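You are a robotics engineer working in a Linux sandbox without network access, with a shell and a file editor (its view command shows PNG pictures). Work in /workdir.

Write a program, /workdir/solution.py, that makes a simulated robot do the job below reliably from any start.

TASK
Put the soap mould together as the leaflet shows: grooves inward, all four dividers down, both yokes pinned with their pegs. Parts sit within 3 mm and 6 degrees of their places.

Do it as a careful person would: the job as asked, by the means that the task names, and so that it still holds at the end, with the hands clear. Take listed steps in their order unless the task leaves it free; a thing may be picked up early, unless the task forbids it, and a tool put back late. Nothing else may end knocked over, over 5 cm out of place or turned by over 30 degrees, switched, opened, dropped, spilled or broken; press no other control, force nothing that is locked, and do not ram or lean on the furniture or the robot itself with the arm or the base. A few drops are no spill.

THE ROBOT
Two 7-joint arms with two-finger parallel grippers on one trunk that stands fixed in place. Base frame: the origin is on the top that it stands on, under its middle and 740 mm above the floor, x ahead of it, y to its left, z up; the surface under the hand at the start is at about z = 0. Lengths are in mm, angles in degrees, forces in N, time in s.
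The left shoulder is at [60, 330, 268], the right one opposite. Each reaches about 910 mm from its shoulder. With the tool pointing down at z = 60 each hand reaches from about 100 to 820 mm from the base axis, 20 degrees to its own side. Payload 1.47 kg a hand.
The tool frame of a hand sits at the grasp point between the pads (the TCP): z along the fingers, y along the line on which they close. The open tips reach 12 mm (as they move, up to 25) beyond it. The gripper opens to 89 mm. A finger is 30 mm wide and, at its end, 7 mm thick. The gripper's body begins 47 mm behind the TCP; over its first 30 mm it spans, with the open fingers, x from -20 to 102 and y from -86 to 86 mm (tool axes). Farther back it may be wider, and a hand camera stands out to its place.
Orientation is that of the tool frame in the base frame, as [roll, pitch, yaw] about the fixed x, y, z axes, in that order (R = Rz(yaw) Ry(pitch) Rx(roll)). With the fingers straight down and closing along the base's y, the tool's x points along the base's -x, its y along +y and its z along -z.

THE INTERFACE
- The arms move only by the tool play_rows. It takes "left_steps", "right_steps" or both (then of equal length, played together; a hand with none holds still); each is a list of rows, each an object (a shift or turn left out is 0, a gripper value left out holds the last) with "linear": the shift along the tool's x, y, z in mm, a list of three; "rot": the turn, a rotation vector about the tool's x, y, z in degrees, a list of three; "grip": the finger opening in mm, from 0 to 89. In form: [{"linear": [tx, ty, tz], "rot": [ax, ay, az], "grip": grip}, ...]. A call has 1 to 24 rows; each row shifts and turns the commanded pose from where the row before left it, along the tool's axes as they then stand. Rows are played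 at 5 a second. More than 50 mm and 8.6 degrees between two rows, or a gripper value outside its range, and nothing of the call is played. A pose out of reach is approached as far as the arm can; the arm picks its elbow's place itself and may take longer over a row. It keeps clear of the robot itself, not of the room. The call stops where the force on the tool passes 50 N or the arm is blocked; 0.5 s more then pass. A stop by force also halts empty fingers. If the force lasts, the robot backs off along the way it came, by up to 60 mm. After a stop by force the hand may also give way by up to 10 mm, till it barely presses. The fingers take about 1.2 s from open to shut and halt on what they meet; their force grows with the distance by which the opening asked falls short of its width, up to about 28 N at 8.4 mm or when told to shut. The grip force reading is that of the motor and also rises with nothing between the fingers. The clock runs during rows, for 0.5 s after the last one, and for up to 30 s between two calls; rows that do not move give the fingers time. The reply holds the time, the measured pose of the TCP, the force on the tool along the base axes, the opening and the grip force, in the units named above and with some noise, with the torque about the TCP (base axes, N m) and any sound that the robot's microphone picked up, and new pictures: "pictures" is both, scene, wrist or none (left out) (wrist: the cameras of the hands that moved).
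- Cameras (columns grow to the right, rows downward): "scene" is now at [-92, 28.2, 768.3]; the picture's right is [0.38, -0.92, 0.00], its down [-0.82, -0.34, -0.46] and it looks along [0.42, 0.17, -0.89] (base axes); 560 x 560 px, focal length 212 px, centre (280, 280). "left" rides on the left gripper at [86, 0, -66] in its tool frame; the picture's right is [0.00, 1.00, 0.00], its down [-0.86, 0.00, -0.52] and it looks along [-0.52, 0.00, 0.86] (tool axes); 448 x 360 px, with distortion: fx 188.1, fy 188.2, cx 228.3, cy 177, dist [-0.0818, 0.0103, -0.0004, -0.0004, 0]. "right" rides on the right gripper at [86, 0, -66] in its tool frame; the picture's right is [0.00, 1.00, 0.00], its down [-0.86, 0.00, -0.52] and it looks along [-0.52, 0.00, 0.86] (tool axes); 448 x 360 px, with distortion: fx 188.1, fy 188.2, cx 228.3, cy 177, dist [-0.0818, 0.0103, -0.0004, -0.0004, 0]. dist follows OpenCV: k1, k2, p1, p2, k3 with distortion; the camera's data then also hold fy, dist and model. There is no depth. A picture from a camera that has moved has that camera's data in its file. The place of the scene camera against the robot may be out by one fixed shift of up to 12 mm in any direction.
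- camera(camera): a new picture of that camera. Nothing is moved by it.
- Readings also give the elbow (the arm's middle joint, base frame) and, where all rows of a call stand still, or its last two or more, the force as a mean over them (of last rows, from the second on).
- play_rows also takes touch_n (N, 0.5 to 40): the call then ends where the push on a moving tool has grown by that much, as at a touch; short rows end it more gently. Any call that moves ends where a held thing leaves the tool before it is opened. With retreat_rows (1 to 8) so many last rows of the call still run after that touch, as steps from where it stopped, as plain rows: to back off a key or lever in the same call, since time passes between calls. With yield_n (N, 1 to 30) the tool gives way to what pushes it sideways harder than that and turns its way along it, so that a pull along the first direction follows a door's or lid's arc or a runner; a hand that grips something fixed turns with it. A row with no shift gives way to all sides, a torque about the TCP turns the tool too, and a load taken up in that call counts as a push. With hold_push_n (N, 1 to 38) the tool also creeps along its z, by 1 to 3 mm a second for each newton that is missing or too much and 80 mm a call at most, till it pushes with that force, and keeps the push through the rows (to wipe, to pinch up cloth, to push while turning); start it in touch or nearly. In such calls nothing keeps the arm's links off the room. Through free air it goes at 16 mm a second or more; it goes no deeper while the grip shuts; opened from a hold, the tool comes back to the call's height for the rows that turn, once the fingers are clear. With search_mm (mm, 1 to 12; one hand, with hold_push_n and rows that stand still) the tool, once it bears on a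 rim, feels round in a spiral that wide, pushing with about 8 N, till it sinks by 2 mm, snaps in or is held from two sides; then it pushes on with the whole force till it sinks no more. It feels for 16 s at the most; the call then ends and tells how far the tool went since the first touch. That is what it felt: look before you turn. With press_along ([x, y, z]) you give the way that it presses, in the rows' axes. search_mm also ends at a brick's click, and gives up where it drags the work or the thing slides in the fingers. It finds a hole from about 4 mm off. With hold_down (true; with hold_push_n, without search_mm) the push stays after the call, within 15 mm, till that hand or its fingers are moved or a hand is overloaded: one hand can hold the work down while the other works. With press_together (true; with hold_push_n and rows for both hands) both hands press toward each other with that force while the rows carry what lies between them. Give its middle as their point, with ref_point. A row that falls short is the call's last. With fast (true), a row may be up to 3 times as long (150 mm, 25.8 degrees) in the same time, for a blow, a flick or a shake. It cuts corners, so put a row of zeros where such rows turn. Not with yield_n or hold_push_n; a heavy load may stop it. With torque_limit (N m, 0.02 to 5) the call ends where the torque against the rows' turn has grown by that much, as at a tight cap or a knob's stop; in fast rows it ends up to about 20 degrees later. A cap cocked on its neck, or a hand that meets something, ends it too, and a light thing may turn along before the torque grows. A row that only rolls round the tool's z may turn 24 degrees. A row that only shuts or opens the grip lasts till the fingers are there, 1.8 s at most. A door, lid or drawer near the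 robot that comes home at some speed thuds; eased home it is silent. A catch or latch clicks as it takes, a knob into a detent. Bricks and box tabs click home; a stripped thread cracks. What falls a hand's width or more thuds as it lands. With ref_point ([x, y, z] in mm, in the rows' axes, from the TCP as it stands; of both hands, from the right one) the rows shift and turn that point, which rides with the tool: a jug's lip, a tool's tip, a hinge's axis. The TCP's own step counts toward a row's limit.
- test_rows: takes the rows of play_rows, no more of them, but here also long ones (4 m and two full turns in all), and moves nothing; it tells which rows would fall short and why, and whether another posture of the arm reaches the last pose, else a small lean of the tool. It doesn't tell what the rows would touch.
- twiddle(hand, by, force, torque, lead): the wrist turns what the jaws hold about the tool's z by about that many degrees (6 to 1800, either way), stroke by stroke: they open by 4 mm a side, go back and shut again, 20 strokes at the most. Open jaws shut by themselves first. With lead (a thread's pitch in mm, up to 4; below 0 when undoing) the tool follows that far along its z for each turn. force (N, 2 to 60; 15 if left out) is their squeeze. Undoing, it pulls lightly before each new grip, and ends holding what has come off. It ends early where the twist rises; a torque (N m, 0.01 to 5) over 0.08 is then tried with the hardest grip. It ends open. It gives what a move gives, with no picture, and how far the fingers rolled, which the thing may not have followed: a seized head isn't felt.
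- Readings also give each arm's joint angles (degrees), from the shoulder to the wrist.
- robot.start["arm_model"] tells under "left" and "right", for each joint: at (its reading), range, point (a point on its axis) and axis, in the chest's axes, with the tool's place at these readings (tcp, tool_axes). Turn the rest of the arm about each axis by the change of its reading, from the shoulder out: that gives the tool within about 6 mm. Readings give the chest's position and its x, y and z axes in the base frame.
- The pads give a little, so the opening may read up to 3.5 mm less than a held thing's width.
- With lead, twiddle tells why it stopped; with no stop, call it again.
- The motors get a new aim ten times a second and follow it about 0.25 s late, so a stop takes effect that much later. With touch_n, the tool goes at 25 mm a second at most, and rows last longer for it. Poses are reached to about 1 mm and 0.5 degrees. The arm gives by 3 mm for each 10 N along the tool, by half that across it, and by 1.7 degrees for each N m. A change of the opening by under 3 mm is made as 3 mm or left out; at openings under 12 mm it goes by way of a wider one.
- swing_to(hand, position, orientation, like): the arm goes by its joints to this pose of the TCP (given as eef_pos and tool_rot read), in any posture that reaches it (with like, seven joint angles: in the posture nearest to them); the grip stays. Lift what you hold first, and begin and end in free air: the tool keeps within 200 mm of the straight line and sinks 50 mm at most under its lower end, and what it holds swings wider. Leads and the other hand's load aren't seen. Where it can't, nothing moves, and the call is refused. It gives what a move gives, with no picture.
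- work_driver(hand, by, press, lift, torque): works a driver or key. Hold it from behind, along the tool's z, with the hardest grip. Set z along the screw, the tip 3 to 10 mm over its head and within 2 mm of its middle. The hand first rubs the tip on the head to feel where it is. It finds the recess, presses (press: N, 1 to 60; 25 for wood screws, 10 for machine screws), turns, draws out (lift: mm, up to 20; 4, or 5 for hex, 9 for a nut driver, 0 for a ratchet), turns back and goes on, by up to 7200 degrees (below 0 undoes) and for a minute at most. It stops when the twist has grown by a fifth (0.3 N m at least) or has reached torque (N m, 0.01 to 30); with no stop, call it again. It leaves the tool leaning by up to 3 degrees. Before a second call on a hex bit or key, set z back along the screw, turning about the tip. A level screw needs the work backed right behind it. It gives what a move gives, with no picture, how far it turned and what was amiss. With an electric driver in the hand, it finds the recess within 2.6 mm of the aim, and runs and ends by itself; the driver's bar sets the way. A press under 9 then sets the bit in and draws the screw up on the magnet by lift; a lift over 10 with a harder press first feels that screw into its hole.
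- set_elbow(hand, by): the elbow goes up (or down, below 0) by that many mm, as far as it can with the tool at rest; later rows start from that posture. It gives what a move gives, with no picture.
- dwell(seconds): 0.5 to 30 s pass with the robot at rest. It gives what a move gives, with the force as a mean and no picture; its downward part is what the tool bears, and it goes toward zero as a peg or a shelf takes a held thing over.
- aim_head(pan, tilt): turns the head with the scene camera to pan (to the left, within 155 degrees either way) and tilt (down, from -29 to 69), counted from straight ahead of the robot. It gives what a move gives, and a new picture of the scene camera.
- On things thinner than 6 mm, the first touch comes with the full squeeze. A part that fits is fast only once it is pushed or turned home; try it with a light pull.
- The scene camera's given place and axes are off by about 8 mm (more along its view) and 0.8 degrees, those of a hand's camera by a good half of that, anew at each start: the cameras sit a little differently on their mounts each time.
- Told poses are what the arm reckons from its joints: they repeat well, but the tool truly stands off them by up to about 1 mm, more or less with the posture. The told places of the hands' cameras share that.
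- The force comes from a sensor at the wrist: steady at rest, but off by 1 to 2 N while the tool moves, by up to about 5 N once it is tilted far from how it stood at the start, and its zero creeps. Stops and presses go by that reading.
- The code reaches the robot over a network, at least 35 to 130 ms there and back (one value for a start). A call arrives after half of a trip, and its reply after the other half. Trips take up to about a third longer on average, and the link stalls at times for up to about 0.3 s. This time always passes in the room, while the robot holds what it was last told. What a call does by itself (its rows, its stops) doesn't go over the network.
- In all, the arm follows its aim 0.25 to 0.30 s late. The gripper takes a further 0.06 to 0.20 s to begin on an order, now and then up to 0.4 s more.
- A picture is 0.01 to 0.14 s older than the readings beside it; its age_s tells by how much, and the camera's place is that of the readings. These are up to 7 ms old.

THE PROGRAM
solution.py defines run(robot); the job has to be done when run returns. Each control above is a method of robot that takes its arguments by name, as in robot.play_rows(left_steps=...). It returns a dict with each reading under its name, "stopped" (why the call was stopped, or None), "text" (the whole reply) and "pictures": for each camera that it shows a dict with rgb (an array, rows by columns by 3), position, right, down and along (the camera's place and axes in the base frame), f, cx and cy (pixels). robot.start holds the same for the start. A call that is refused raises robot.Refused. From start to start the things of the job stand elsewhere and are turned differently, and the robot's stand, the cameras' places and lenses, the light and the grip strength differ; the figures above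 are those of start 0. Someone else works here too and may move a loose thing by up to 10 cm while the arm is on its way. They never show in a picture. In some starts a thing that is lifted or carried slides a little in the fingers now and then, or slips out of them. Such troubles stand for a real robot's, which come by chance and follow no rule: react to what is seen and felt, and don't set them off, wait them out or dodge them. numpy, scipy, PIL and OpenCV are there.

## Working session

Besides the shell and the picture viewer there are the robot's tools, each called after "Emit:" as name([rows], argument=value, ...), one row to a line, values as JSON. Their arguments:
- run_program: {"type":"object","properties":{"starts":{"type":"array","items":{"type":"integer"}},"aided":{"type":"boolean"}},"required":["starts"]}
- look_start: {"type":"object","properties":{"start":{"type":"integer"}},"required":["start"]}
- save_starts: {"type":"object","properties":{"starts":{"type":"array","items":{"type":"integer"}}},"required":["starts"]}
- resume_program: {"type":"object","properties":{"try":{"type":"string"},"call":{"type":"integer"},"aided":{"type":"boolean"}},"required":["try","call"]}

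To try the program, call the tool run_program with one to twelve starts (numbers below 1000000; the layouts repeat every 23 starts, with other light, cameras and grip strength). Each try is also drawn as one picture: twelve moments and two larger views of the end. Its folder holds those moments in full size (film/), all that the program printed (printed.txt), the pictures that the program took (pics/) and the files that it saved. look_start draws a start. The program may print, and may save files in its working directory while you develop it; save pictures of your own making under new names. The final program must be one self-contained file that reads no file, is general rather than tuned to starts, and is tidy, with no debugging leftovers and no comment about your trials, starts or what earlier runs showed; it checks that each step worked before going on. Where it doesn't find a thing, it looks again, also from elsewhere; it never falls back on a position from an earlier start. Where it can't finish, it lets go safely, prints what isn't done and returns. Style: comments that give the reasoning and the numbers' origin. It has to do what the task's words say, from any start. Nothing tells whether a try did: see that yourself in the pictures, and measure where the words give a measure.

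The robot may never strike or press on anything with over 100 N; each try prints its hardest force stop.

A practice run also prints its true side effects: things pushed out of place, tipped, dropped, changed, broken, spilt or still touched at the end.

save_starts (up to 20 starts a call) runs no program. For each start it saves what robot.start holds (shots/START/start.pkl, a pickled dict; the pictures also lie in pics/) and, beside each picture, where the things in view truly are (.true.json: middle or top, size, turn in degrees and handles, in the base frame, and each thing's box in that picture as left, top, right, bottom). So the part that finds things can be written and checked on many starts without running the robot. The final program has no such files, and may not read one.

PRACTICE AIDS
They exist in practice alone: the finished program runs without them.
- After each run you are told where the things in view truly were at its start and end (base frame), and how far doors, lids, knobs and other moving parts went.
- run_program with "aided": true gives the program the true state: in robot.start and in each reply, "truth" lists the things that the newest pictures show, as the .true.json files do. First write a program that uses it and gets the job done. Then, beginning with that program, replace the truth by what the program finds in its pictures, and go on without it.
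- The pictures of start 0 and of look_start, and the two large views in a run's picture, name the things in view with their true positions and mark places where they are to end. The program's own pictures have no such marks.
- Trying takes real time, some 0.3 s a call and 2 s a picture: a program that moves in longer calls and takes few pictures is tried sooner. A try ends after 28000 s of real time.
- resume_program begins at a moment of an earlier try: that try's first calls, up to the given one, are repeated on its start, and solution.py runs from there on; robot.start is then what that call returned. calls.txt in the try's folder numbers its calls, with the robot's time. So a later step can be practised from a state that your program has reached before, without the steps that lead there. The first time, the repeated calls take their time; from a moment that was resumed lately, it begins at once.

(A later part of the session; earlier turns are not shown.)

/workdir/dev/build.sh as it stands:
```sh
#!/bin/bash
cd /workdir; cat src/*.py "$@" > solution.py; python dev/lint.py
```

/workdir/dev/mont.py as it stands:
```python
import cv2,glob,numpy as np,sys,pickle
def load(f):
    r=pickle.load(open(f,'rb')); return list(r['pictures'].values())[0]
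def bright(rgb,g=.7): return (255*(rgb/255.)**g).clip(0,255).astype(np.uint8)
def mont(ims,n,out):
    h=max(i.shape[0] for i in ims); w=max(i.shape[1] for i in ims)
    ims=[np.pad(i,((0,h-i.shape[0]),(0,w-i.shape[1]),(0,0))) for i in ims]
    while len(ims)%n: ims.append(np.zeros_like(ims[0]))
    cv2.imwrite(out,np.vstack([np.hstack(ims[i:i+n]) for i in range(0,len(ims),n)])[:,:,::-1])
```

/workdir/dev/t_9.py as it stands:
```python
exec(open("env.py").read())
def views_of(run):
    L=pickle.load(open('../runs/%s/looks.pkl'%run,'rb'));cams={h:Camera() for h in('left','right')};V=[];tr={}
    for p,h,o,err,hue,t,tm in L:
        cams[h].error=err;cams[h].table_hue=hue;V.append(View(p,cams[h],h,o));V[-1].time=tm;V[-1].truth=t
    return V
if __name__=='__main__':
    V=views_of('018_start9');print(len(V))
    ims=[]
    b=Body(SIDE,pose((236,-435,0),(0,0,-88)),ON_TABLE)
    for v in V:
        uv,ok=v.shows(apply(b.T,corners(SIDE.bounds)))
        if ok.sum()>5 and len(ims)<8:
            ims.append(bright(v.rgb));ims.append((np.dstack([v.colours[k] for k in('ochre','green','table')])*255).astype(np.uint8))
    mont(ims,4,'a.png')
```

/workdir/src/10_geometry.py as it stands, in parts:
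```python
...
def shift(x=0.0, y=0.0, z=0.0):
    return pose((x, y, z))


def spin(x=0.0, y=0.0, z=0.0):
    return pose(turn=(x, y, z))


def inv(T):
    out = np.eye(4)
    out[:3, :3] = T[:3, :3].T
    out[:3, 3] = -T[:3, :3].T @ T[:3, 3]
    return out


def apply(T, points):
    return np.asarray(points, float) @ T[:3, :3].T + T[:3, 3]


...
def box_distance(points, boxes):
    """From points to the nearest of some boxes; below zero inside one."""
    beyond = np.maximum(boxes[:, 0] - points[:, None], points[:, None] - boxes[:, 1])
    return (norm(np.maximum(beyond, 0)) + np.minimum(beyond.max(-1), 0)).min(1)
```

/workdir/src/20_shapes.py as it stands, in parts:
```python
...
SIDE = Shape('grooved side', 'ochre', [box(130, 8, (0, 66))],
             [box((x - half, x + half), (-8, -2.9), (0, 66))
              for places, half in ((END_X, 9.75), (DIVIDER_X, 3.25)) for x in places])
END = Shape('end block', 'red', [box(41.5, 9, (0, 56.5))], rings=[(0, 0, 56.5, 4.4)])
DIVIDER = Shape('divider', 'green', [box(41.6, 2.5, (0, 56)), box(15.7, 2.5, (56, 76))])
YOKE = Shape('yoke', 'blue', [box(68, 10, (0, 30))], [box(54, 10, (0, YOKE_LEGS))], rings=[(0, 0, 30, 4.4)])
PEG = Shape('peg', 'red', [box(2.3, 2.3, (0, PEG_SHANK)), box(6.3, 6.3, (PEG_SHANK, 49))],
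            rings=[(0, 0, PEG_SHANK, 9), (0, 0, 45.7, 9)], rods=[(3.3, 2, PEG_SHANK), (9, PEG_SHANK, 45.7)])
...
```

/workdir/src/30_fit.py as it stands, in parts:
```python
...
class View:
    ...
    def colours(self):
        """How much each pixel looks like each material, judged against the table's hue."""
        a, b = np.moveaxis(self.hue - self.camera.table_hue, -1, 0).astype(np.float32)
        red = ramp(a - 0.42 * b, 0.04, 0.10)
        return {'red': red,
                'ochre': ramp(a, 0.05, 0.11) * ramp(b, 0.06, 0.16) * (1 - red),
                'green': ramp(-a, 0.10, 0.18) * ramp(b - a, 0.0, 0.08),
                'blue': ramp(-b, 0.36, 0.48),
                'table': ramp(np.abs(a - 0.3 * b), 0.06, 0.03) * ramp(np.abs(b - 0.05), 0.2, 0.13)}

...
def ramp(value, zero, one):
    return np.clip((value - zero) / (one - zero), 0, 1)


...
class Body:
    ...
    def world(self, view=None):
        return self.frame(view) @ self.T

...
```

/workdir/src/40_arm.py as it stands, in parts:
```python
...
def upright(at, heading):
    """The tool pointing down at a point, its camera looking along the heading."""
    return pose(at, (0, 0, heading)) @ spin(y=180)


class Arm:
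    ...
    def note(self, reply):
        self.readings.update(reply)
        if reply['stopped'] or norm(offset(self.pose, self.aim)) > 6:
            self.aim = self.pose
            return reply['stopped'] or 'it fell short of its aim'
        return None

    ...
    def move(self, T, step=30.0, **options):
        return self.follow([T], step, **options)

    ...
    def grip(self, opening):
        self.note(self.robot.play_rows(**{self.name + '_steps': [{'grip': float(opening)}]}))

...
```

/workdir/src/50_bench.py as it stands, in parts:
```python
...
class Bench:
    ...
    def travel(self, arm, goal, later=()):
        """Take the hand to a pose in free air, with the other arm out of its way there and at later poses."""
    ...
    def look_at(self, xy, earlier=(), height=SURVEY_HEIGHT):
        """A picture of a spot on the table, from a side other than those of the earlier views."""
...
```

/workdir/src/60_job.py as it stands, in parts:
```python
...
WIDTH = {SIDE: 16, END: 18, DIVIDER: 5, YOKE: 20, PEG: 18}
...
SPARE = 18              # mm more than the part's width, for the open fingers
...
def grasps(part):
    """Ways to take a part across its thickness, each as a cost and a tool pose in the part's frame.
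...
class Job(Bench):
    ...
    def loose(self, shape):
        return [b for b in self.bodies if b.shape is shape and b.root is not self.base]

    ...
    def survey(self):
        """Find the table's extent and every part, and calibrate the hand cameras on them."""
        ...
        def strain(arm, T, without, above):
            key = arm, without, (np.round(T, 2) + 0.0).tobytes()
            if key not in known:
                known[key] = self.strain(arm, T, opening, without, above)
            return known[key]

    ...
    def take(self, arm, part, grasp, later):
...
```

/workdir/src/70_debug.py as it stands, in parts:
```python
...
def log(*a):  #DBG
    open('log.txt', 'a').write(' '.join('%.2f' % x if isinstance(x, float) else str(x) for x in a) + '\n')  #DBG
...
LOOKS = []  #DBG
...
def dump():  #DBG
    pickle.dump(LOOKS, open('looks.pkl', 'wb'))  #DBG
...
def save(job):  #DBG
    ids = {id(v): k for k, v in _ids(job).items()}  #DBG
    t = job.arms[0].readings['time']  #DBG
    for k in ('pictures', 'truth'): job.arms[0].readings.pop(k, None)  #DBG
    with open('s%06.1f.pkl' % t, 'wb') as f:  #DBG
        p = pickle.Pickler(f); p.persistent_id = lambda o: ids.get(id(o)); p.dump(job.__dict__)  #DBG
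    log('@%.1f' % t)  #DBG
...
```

View /workdir/dev/a.png

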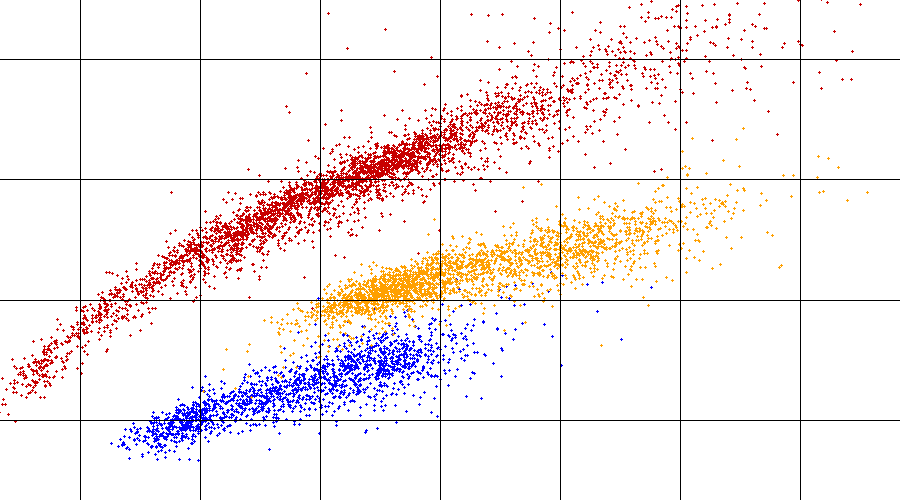

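```bash
cd /workdir/dev; python - <<'E'
p='../src/30_fit.py';s=open(p).read()
s=s.replace("""        red = ramp(a - 0.42 * b, 0.04, 0.10)
        return {'red': red,
                'ochre': ramp(a, 0.05, 0.11) * ramp(b, 0.06, 0.16) * (1 - red),""","""        # Shade and gloss draw each wood out into a slanting band of hues; the limits run between the bands.
        red = ramp(a - 0.42 * b, 0.05, 0.10)
        return {'red': red,
                'ochre': ramp(a - 0.27 * b, 0.025, 0.055) * ramp(b, 0.0, 0.07) * (1 - red),""")
open(p,'w').write(s)
E
cat > t_drop.py <<'E'
exec(open("env.py").read())
ims=[]
for run in('013_start3','014_start3','015_start1','017_start13'):
    f='../runs/%s/looks.pkl'%run
    if not os.path.exists(f): print('no',run);continue
    L=pickle.load(open(f,'rb'))
    trs=[x[5] if len(x)>5 else x[-1] for x in L]
    for x in L[-4:]: ims.append(bright(x[0]['rgb']))
    try:
        name='blue yoke' if run=='015_start1' else 'end block'
        print(run,len(L),{(tuple(t['centre']),t['yaw'],t['tilt']) for tr in trs if tr for t in tr if t['name']==name})
    except Exception as e: print(e)
mont(ims[-12:],4,'a.png')
E
python t_drop.py; grep -h TROUBLE ../runs/01[345]*/log.txt | cut -c1-140
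```

```text
The truth value of an array with more than one element is ambiguous. Use a.any() or a.all()
no 014_start3
The truth value of an array with more than one element is ambiguous. Use a.any() or a.all()
017_start13 31 {((350.0, 165.0, 148.0), -4.0, 1), ((348.0, 165.0, 48.0), -5.0, 0), ((194.0, 411.0, 28.0), 30.0, 0), ((349.0, 166.0, 116.0), 176.0, 0), ((348.0, 165.0, 117.0), -5.0, 1), ((193.0, 410.0, 28.0), 30.0, 0), ((138.0, 557.0, 28.0), -117.0, 0), ((347.0, 166.0, 142.0), 175.0, 0)}
TROUBLE the grooved side did not go down
TROUBLE lifting the end block was stopped: stopped in row 4 (left hand): the held thing left the tool; the commanded pose is now the measure
TROUBLE the divider did not go down
TROUBLE the divider did not go down
TROUBLE the divider did not go down
TROUBLE the divider did not go down
TROUBLE the divider did not go down
TROUBLE the divider did not go down
TROUBLE the divider did not go down
TROUBLE the divider did not go down
TROUBLE the grooved side did not go down
TROUBLE lifting the yoke was stopped: stopped in row 4 (left hand): the held thing left the tool; the commanded pose is now the measured one
```

View /workdir/dev/a.png

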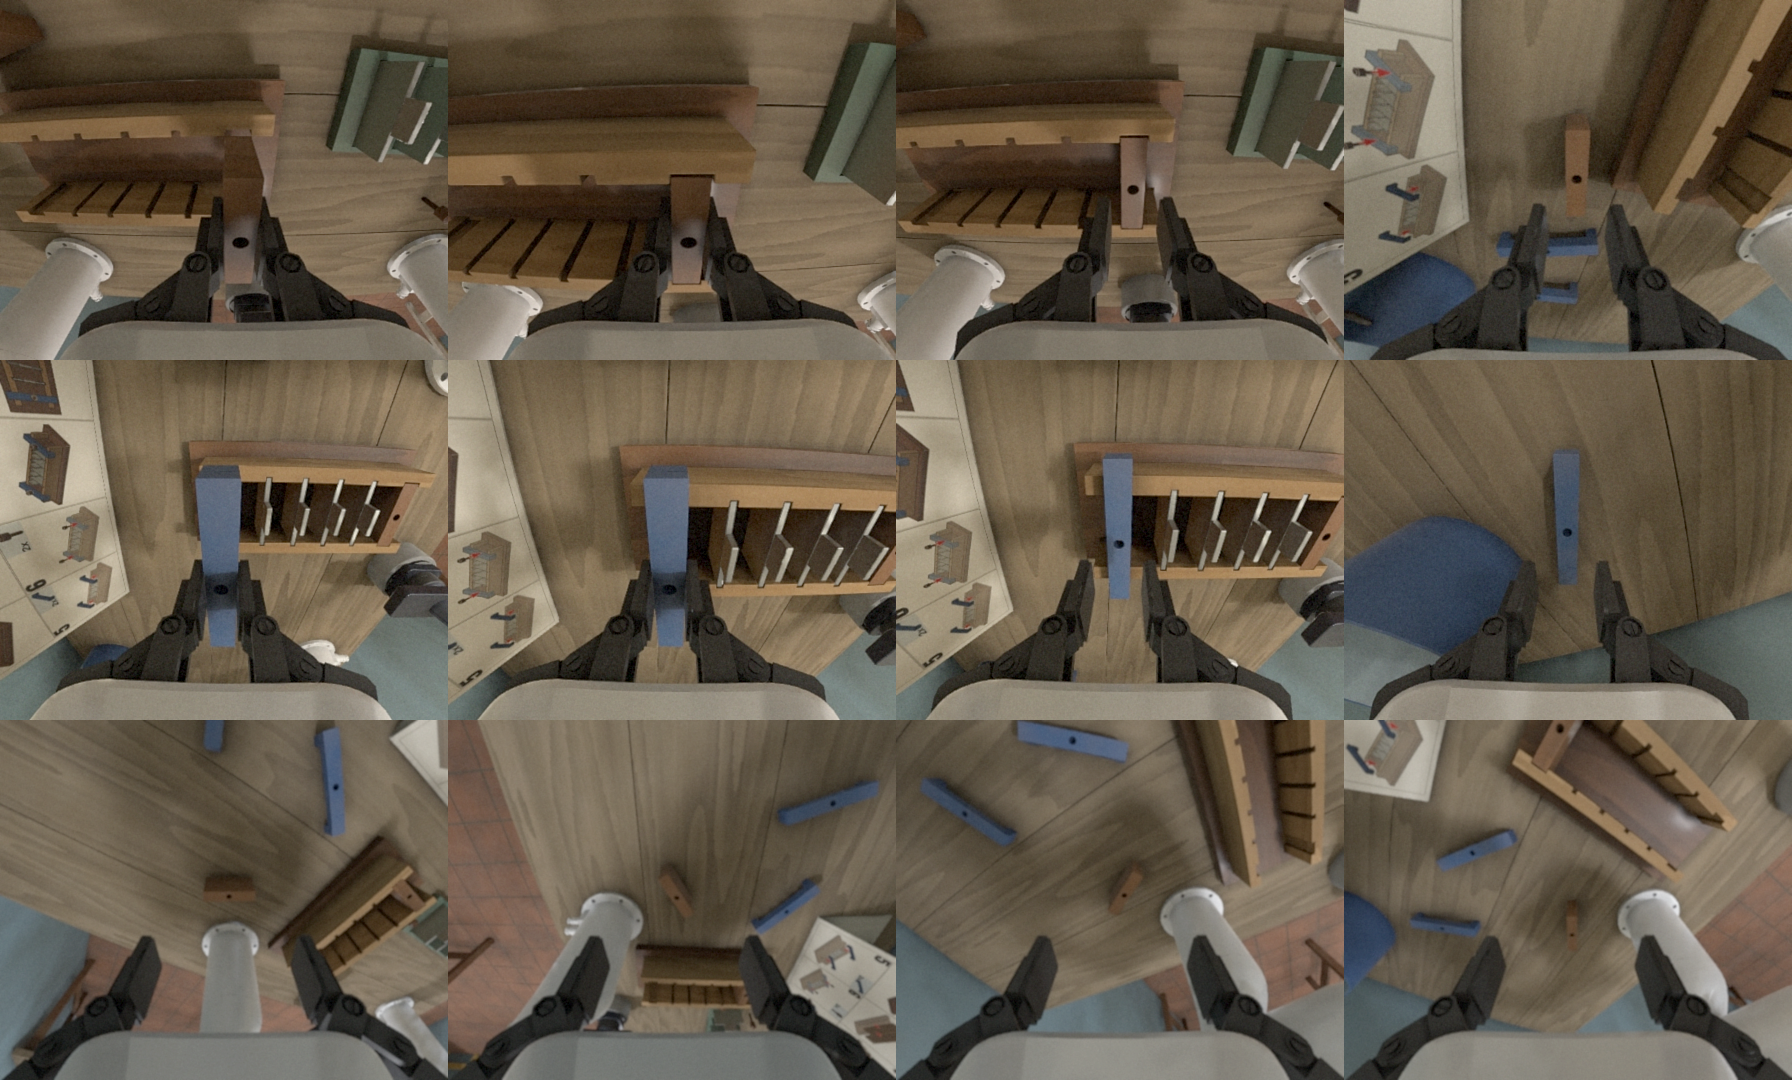

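```bash
cd /workdir; cat > dev/x_drop.py <<'E'
def run(robot):
  try:
    j=Job(robot);j.survey();rng=np.random.default_rng(int(j.base.T[0,3]))
    for k,shape in enumerate((DIVIDER,DIVIDER,END,YOKE,PEG,SIDE)):
        opts=[(c+j.strain(a,p.world()@g,WIDTH[shape]+SPARE,p),i,p,a,g) for i,(p,a) in enumerate(itertools.product(j.loose(shape),j.arms)) for c,g in grasps(p)[:2]]
        _,_,part,arm,g=min(opts,key=lambda o:o[:2])
        try: j.take(arm,part,g,part.world()@g)
        except Trouble as t: log('TROUBLE',t);arm.load=None;continue
        if k==0:
            spots=[(x,y) for x in range(150,450,20) for y in range(-250,250,20)]
            xy=max(spots,key=lambda s:min(box_distance(apply(inv(b.world()),[(*s,10)]),b.shape.hull)[0] for b in j.resting))
            j.travel(arm,upright((*xy,130),180))
        if k==1: arm.move(arm.aim@shift(rng.uniform(-6,6),rng.uniform(-12,12),0)@spin(z=rng.uniform(-8,8)))
        arm.move(arm.aim@spin(x=rng.choice([-1,1])*(rng.uniform(3,8) if k==1 else 25)))
        was=arm.aim@part.in_hand
        arm.grip(50);arm.load=None;arm.note(robot.dwell(seconds=1));j.bodies.remove(part)
        views=[]
        for _ in range(4): views+=j.look_at(was[:2,3],views,240)
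        log('DROP',shape.name,len(LOOKS),was[:3,3]);j.dropped=(shape,was,len(LOOKS),len(views));save(j)
  finally: dump()
E
dev/build.sh dev/x_drop.py
```

```text
BAD {('args of seat', 1348), ('args of over', 1356), ('args of seat', 1362), ('args of norm', 67)}
unused: ['_look', 'dropped', 'project', 'time']
```

Emit:
run_program(starts=[9,16,19,21], aided=true)

```text
start 9: the program ran to its end; ended at 371 s after 221 calls; force stops 0; side effects: none; picture: runs/021_start9/film.png
truly, at the start (base frame, mm): mould base middle [303.0, -110.0, 10.0], turned -154.0 degrees; grooved side middle [319.0, 196.0, 33.0], turned 79.0 degrees; end block middle [419.0, 198.0, 28.0], turned -26.0 degrees; blue yoke middle [23.0, 167.0, 15.0], turned -61.0 degrees; locking peg middle [397.0, -593.0, 25.0], turned 167.0 degrees; grooved side middle [236.0, -435.0, 33.0], turned -88.0 degrees; end block middle [432.0, 76.0, 28.0], turned -102.0 degrees; blue yoke middle [288.0, 423.0, 15.0], turned -53.0 degrees; locking peg middle [480.0, -358.0, 25.0], turned 110.0 degrees; divider middle [342.0, -304.0, 42.0], turned -97.0 degrees; divider middle [336.0, -354.0, 42.0], turned -97.0 degrees; divider middle [330.0, -403.0, 42.0], turned -97.0 degrees; divider middle [323.0, -453.0, 42.0], turned -97.0 degrees; divider holder middle [329.0, -408.0, 9.0], turned -97.0 degrees; leaflet middle [632.0, -122.0, 133.0], turned -87.0 degrees
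truly, at the end (base frame, mm): mould base middle [303.0, -110.0, 10.0], turned -154.0 degrees; grooved side middle [413.0, 175.0, 8.0], turned 56.0 degrees; end block middle [369.0, 247.0, 9.0], turned 164.0 degrees; blue yoke middle [23.0, 167.0, 15.0], turned -61.0 degrees; locking peg middle [263.0, -590.0, 9.0], turned 90.0 degrees; grooved side middle [236.0, -435.0, 33.0], turned -88.0 degrees; end block middle [440.0, 74.0, 28.0], turned -103.0 degrees; blue yoke middle [299.0, 413.0, 10.0], turned 129.0 degrees; locking peg middle [480.0, -358.0, 25.0], turned 110.0 degrees; divider middle [345.0, -313.0, 21.0], turned -91.0 degrees; divider middle [336.0, -357.0, 42.0], turned -97.0 degrees; divider middle [330.0, -403.0, 42.0], turned -97.0 degrees; divider middle [111.0, 25.0, 3.0], turned -93.0 degrees; soap pot middle [630.0, 390.0, 65.0], turned -82.0 degrees

start 16: the program crashed; ended at 118 s after 51 calls; force stops 0; side effects: mould divider is still touched; picture: runs/021_start16/film.png
truly, at the start (base frame, mm): mould base middle [296.0, 276.0, 10.0], turned 160.0 degrees; grooved side middle [234.0, 663.0, 33.0], turned 83.0 degrees; end block middle [309.0, 458.0, 28.0], turned 142.0 degrees; blue yoke middle [403.0, 811.0, 15.0], turned -43.0 degrees; locking peg middle [79.0, 97.0, 25.0], turned 127.0 degrees; grooved side middle [222.0, 6.0, 33.0], turned -87.0 degrees; end block middle [332.0, 610.0, 28.0], turned 149.0 degrees; locking peg middle [508.0, 102.0, 25.0], turned 32.0 degrees; divider middle [351.0, 66.0, 42.0], turned -97.0 degrees; divider middle [345.0, 16.0, 42.0], turned -97.0 degrees; divider middle [339.0, -33.0, 42.0], turned -97.0 degrees; divider middle [333.0, -83.0, 42.0], turned -97.0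 degrees; divider holder middle [338.0, -38.0, 9.0], turned -97.0 degrees; leaflet middle [611.0, 347.0, 133.0], turned -90.0 degrees
truly, at the end (base frame, mm): mould base middle [296.0, 276.0, 10.0], turned 160.0 degrees; grooved side middle [234.0, 663.0, 33.0], turned 83.0 degrees; end block middle [309.0, 458.0, 28.0], turned 142.0 degrees; locking peg middle [79.0, 97.0, 25.0], turned 127.0 degrees; grooved side middle [222.0, 6.0, 33.0], turned -87.0 degrees; end block middle [332.0, 610.0, 28.0], turned 149.0 degrees; locking peg middle [508.0, 102.0, 25.0], turned 32.0 degrees; divider middle [351.0, 66.0, 42.0], turned -97.0 degrees; divider middle [345.0, 16.0, 42.0], turned -97.0 degrees; divider middle [339.0, -33.0, 42.0], turned -97.0 degrees; divider middle [333.0, -83.0, 112.0], turned -97.0 degrees; divider holder middle [338.0, -38.0, 9.0], turned -97.0 degrees
Traceback (most recent call last):
  File "solution.py", line 1472, in run
    j.travel(arm,upright((*xy,130),180))
    ~~~~~~~~^^^^^^^^^^^^^^^^^^^^^^^^^^^^
  File "solution.py", line 1053, in travel
    raise Trouble(f'the {arm.name} arm has no free way')
<run_path>.Trouble: the left arm has no free way

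start 19: the program crashed; ended at 106 s after 48 calls; force stops 0; side effects: mould divider is still touched; picture: runs/021_start19/film.png
truly, at the start (base frame, mm): mould base middle [170.0, -99.0, 10.0], turned 105.0 degrees; grooved side middle [298.0, 202.0, 33.0], turned 66.0 degrees; end block middle [48.0, 138.0, 28.0], turned -178.0 degrees; blue yoke middle [410.0, -27.0, 15.0], turned -83.0 degrees; locking peg middle [418.0, -540.0, 25.0], turned -80.0 degrees; grooved side middle [193.0, -426.0, 33.0], turned -109.0 degrees; end block middle [419.0, 127.0, 28.0], turned 179.0 degrees; blue yoke middle [380.0, 405.0, 15.0], turned -126.0 degrees; locking peg middle [329.0, -512.0, 25.0], turned -96.0 degrees; divider middle [363.0, -198.0, 42.0], turned -86.0 degrees; divider middle [366.0, -248.0, 42.0], turned -86.0 degrees; divider middle [369.0, -298.0, 42.0], turned -86.0 degrees; divider middle [372.0, -348.0, 42.0], turned -86.0 degrees; divider holder middle [369.0, -303.0, 9.0], turned -86.0 degrees; leaflet middle [609.0, -139.0, 133.0], turned -93.0 degrees
truly, at the end (base frame, mm): mould base middle [170.0, -99.0, 10.0], turned 105.0 degrees; grooved side middle [298.0, 202.0, 33.0], turned 66.0 degrees; end block middle [48.0, 138.0, 28.0], turned -178.0 degrees; blue yoke middle [410.0, -27.0, 15.0], turned -83.0 degrees; locking peg middle [418.0, -540.0, 25.0], turned -80.0 degrees; grooved side middle [193.0, -426.0, 33.0], turned -109.0 degrees; end block middle [419.0, 127.0, 28.0], turned 179.0 degrees; blue yoke middle [380.0, 405.0, 15.0], turned -126.0 degrees; locking peg middle [329.0, -512.0, 25.0], turned -96.0 degrees; divider middle [362.0, -198.0, 112.0], turned -86.0 degrees; divider middle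 [366.0, -248.0, 42.0], turned -86.0 degrees; divider middle [369.0, -298.0, 42.0], turned -86.0 degrees; divider middle [372.0, -348.0, 42.0], turned -86.0 degrees; divider holder middle [369.0, -303.0, 9.0], turned -86.0 degrees; leaflet middle [609.0, -139.0, 133.0], turned -93.0 degrees
Traceback (most recent call last):
  File "solution.py", line 1472, in run
    j.travel(arm,upright((*xy,130),180))
    ~~~~~~~~^^^^^^^^^^^^^^^^^^^^^^^^^^^^
  File "solution.py", line 1041, in travel
    raise Trouble(f'the {arm.name} arm does not reach there')
<run_path>.Trouble: the left arm does not reach there

start 21: the program ran to its end; ended at 385 s after 210 calls; force stops 1, the hardest at 63 N; side effects: none; picture: runs/021_start21/film.png
truly, at the start (base frame, mm): mould base middle [243.0, 232.0, 10.0], turned -81.0 degrees; grooved side middle [234.0, 588.0, 33.0], turned 89.0 degrees; end block middle [387.0, 268.0, 28.0], turned 38.0 degrees; blue yoke middle [287.0, 623.0, 15.0], turned -11.0 degrees; locking peg middle [413.0, -53.0, 25.0], turned -77.0 degrees; grooved side middle [116.0, -72.0, 33.0], turned -108.0 degrees; end block middle [457.0, 379.0, 28.0], turned -20.0 degrees; blue yoke middle [410.0, 524.0, 15.0], turned -49.0 degrees; locking peg middle [513.0, -192.0, 25.0], turned 41.0 degrees; divider middle [334.0, 10.0, 42.0], turned -96.0 degrees; divider middle [329.0, -40.0, 42.0], turned -96.0 degrees; divider middle [324.0, -90.0, 42.0], turned -96.0 degrees; divider middle [318.0, -140.0, 42.0], turned -96.0 degrees; leaflet middle [625.0, 193.0, 133.0], turned -84.0 degrees; divider holder middle [323.0, -95.0, 9.0], turned -96.0 degrees; soap pot middle [630.0, 690.0, 65.0], turned -82.0 degrees
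truly, at the end (base frame, mm): mould base middle [243.0, 232.0, 10.0], turned -81.0 degrees; grooved side middle [234.0, 588.0, 33.0], turned 89.0 degrees; end block middle [445.0, 301.0, 9.0], turned -107.0 degrees; blue yoke middle [287.0, 623.0, 15.0], turned -11.0 degrees; locking peg middle [413.0, -53.0, 25.0], turned -77.0 degrees; grooved side middle [116.0, -72.0, 33.0], turned -108.0 degrees; end block middle [457.0, 379.0, 28.0], turned -20.0 degrees; blue yoke middle [411.0, 535.0, 15.0], turned -24.0 degrees; locking peg middle [521.0, -213.0, 9.0], turned 31.0 degrees; divider middle [493.0, 109.0, 3.0], turned 99.0 degrees; divider middle [333.0, -2.0, 21.0], turned 95.0 degrees; divider middle [324.0, -90.0, 42.0], turned -96.0 degrees; divider middle [318.0, -140.0, 42.0], turned -96.0 degrees; leaflet middle [625.0, 193.0, 133.0], turned -84.0 degrees
```

```bash
cd /workdir/dev; dev=1; grep -h "DROP\|TROUBLE" ../runs/021_start{9,21}/log.txt | cut -c1-200; cat > t_drop.py <<'E'
exec(open("t_9.py").read().split("if __name__")[0])
ims=[]
for run in('021_start9','021_start21'):
    V=views_of(run)
    for l in open('../runs/%s/log.txt'%run):
        if l.startswith('DROP divider'):
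            n=int(l.split()[2]);ims+=[bright(v.rgb) for v in V[n-4:n]]
mont(ims,4,'a.png')
E
python t_drop.py
```

```text
DROP divider 17 [149.97  82.39  60.53]
DROP divider 22 [ 348.08 -295.87   73.87]
DROP end block 27 [397.86 207.59  75.3 ]
DROP yoke 32 [278.79 436.85  73.85]
DROP peg 37 [ 373.22 -585.78   75.5 ]
DROP grooved side 42 [347.24 190.35  75.54]
DROP divider 17 [430.1  162.4   60.51]
DROP divider 22 [333.57 -47.8   75.11]
DROP end block 27 [408.02 284.33  74.97]
DROP yoke 32 [423.25 511.13  74.21]
DROP peg 37 [ 520.36 -214.18   75.04]
TROUBLE the left arm was stopped on its way: stopped (left hand): the force on the tool passed its limit at 63 N (the readings are from after the stop); the commanded pose is now the measured one
```

View /workdir/dev/a.png

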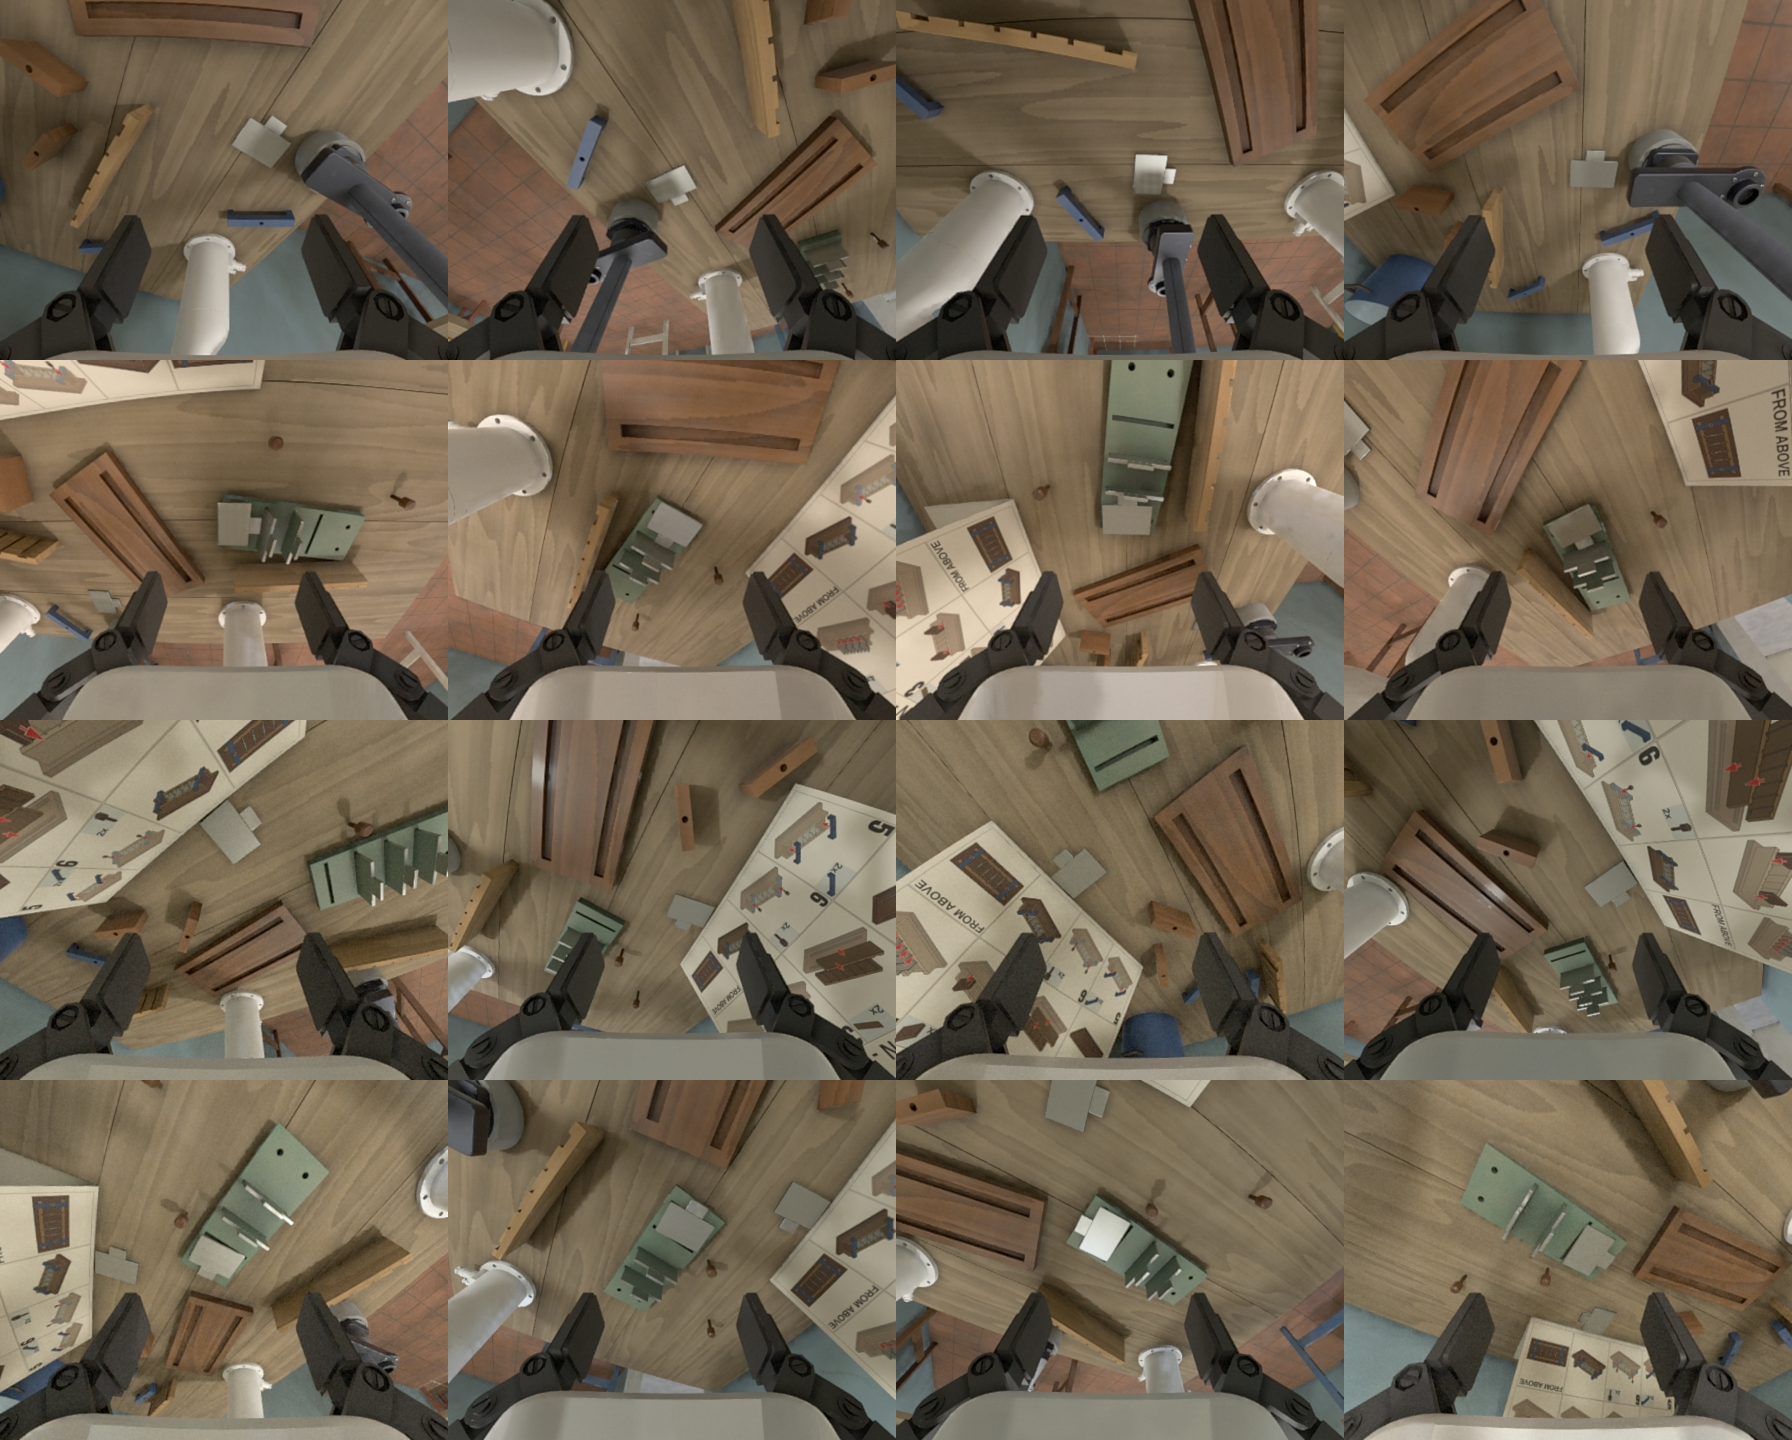

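```bash
cd /workdir; tail -9 runs/021_start21/calls.txt; tail -4 runs/021_start21/log.txt | cut -c1-200; ls runs/021_start21 runs/021_start21/film | tr '\n' ' '
```

```text
202 371.1 s camera
203 373.4 s swing_to
204 376.0 s swing_to
205 378.2 s swing_to
206 380.3 s swing_to
207 381.4 s swing_to
208 382.2 s play_rows
209 382.3 s camera
210 384.8 s swing_to
grip 18.20 [ 0.3 -0.6  0.4]
DROP peg 37 [ 520.36 -214.18   75.04]
@382.2
TROUBLE the left arm was stopped on its way: stopped (left hand): the force on the tool passed its limit at 63 N (the readings are from after the stop); the commanded pose is now the measured one
runs/021_start21: calls.txt film film.png log.txt looks.pkl pics printed.txt s0168.6.pkl s0233.0.pkl s0291.3.pkl s0331.2.pkl s0382.2.pkl solution.py  runs/021_start21/film: 00_0s.png 01_19s.png 02_42s.png 03_93s.png 04_114s.png 05_136s.png 06_163s.png 07_193s.png 08_232s.png 09_290s.png 10_343s.png 11_385s.png 
```

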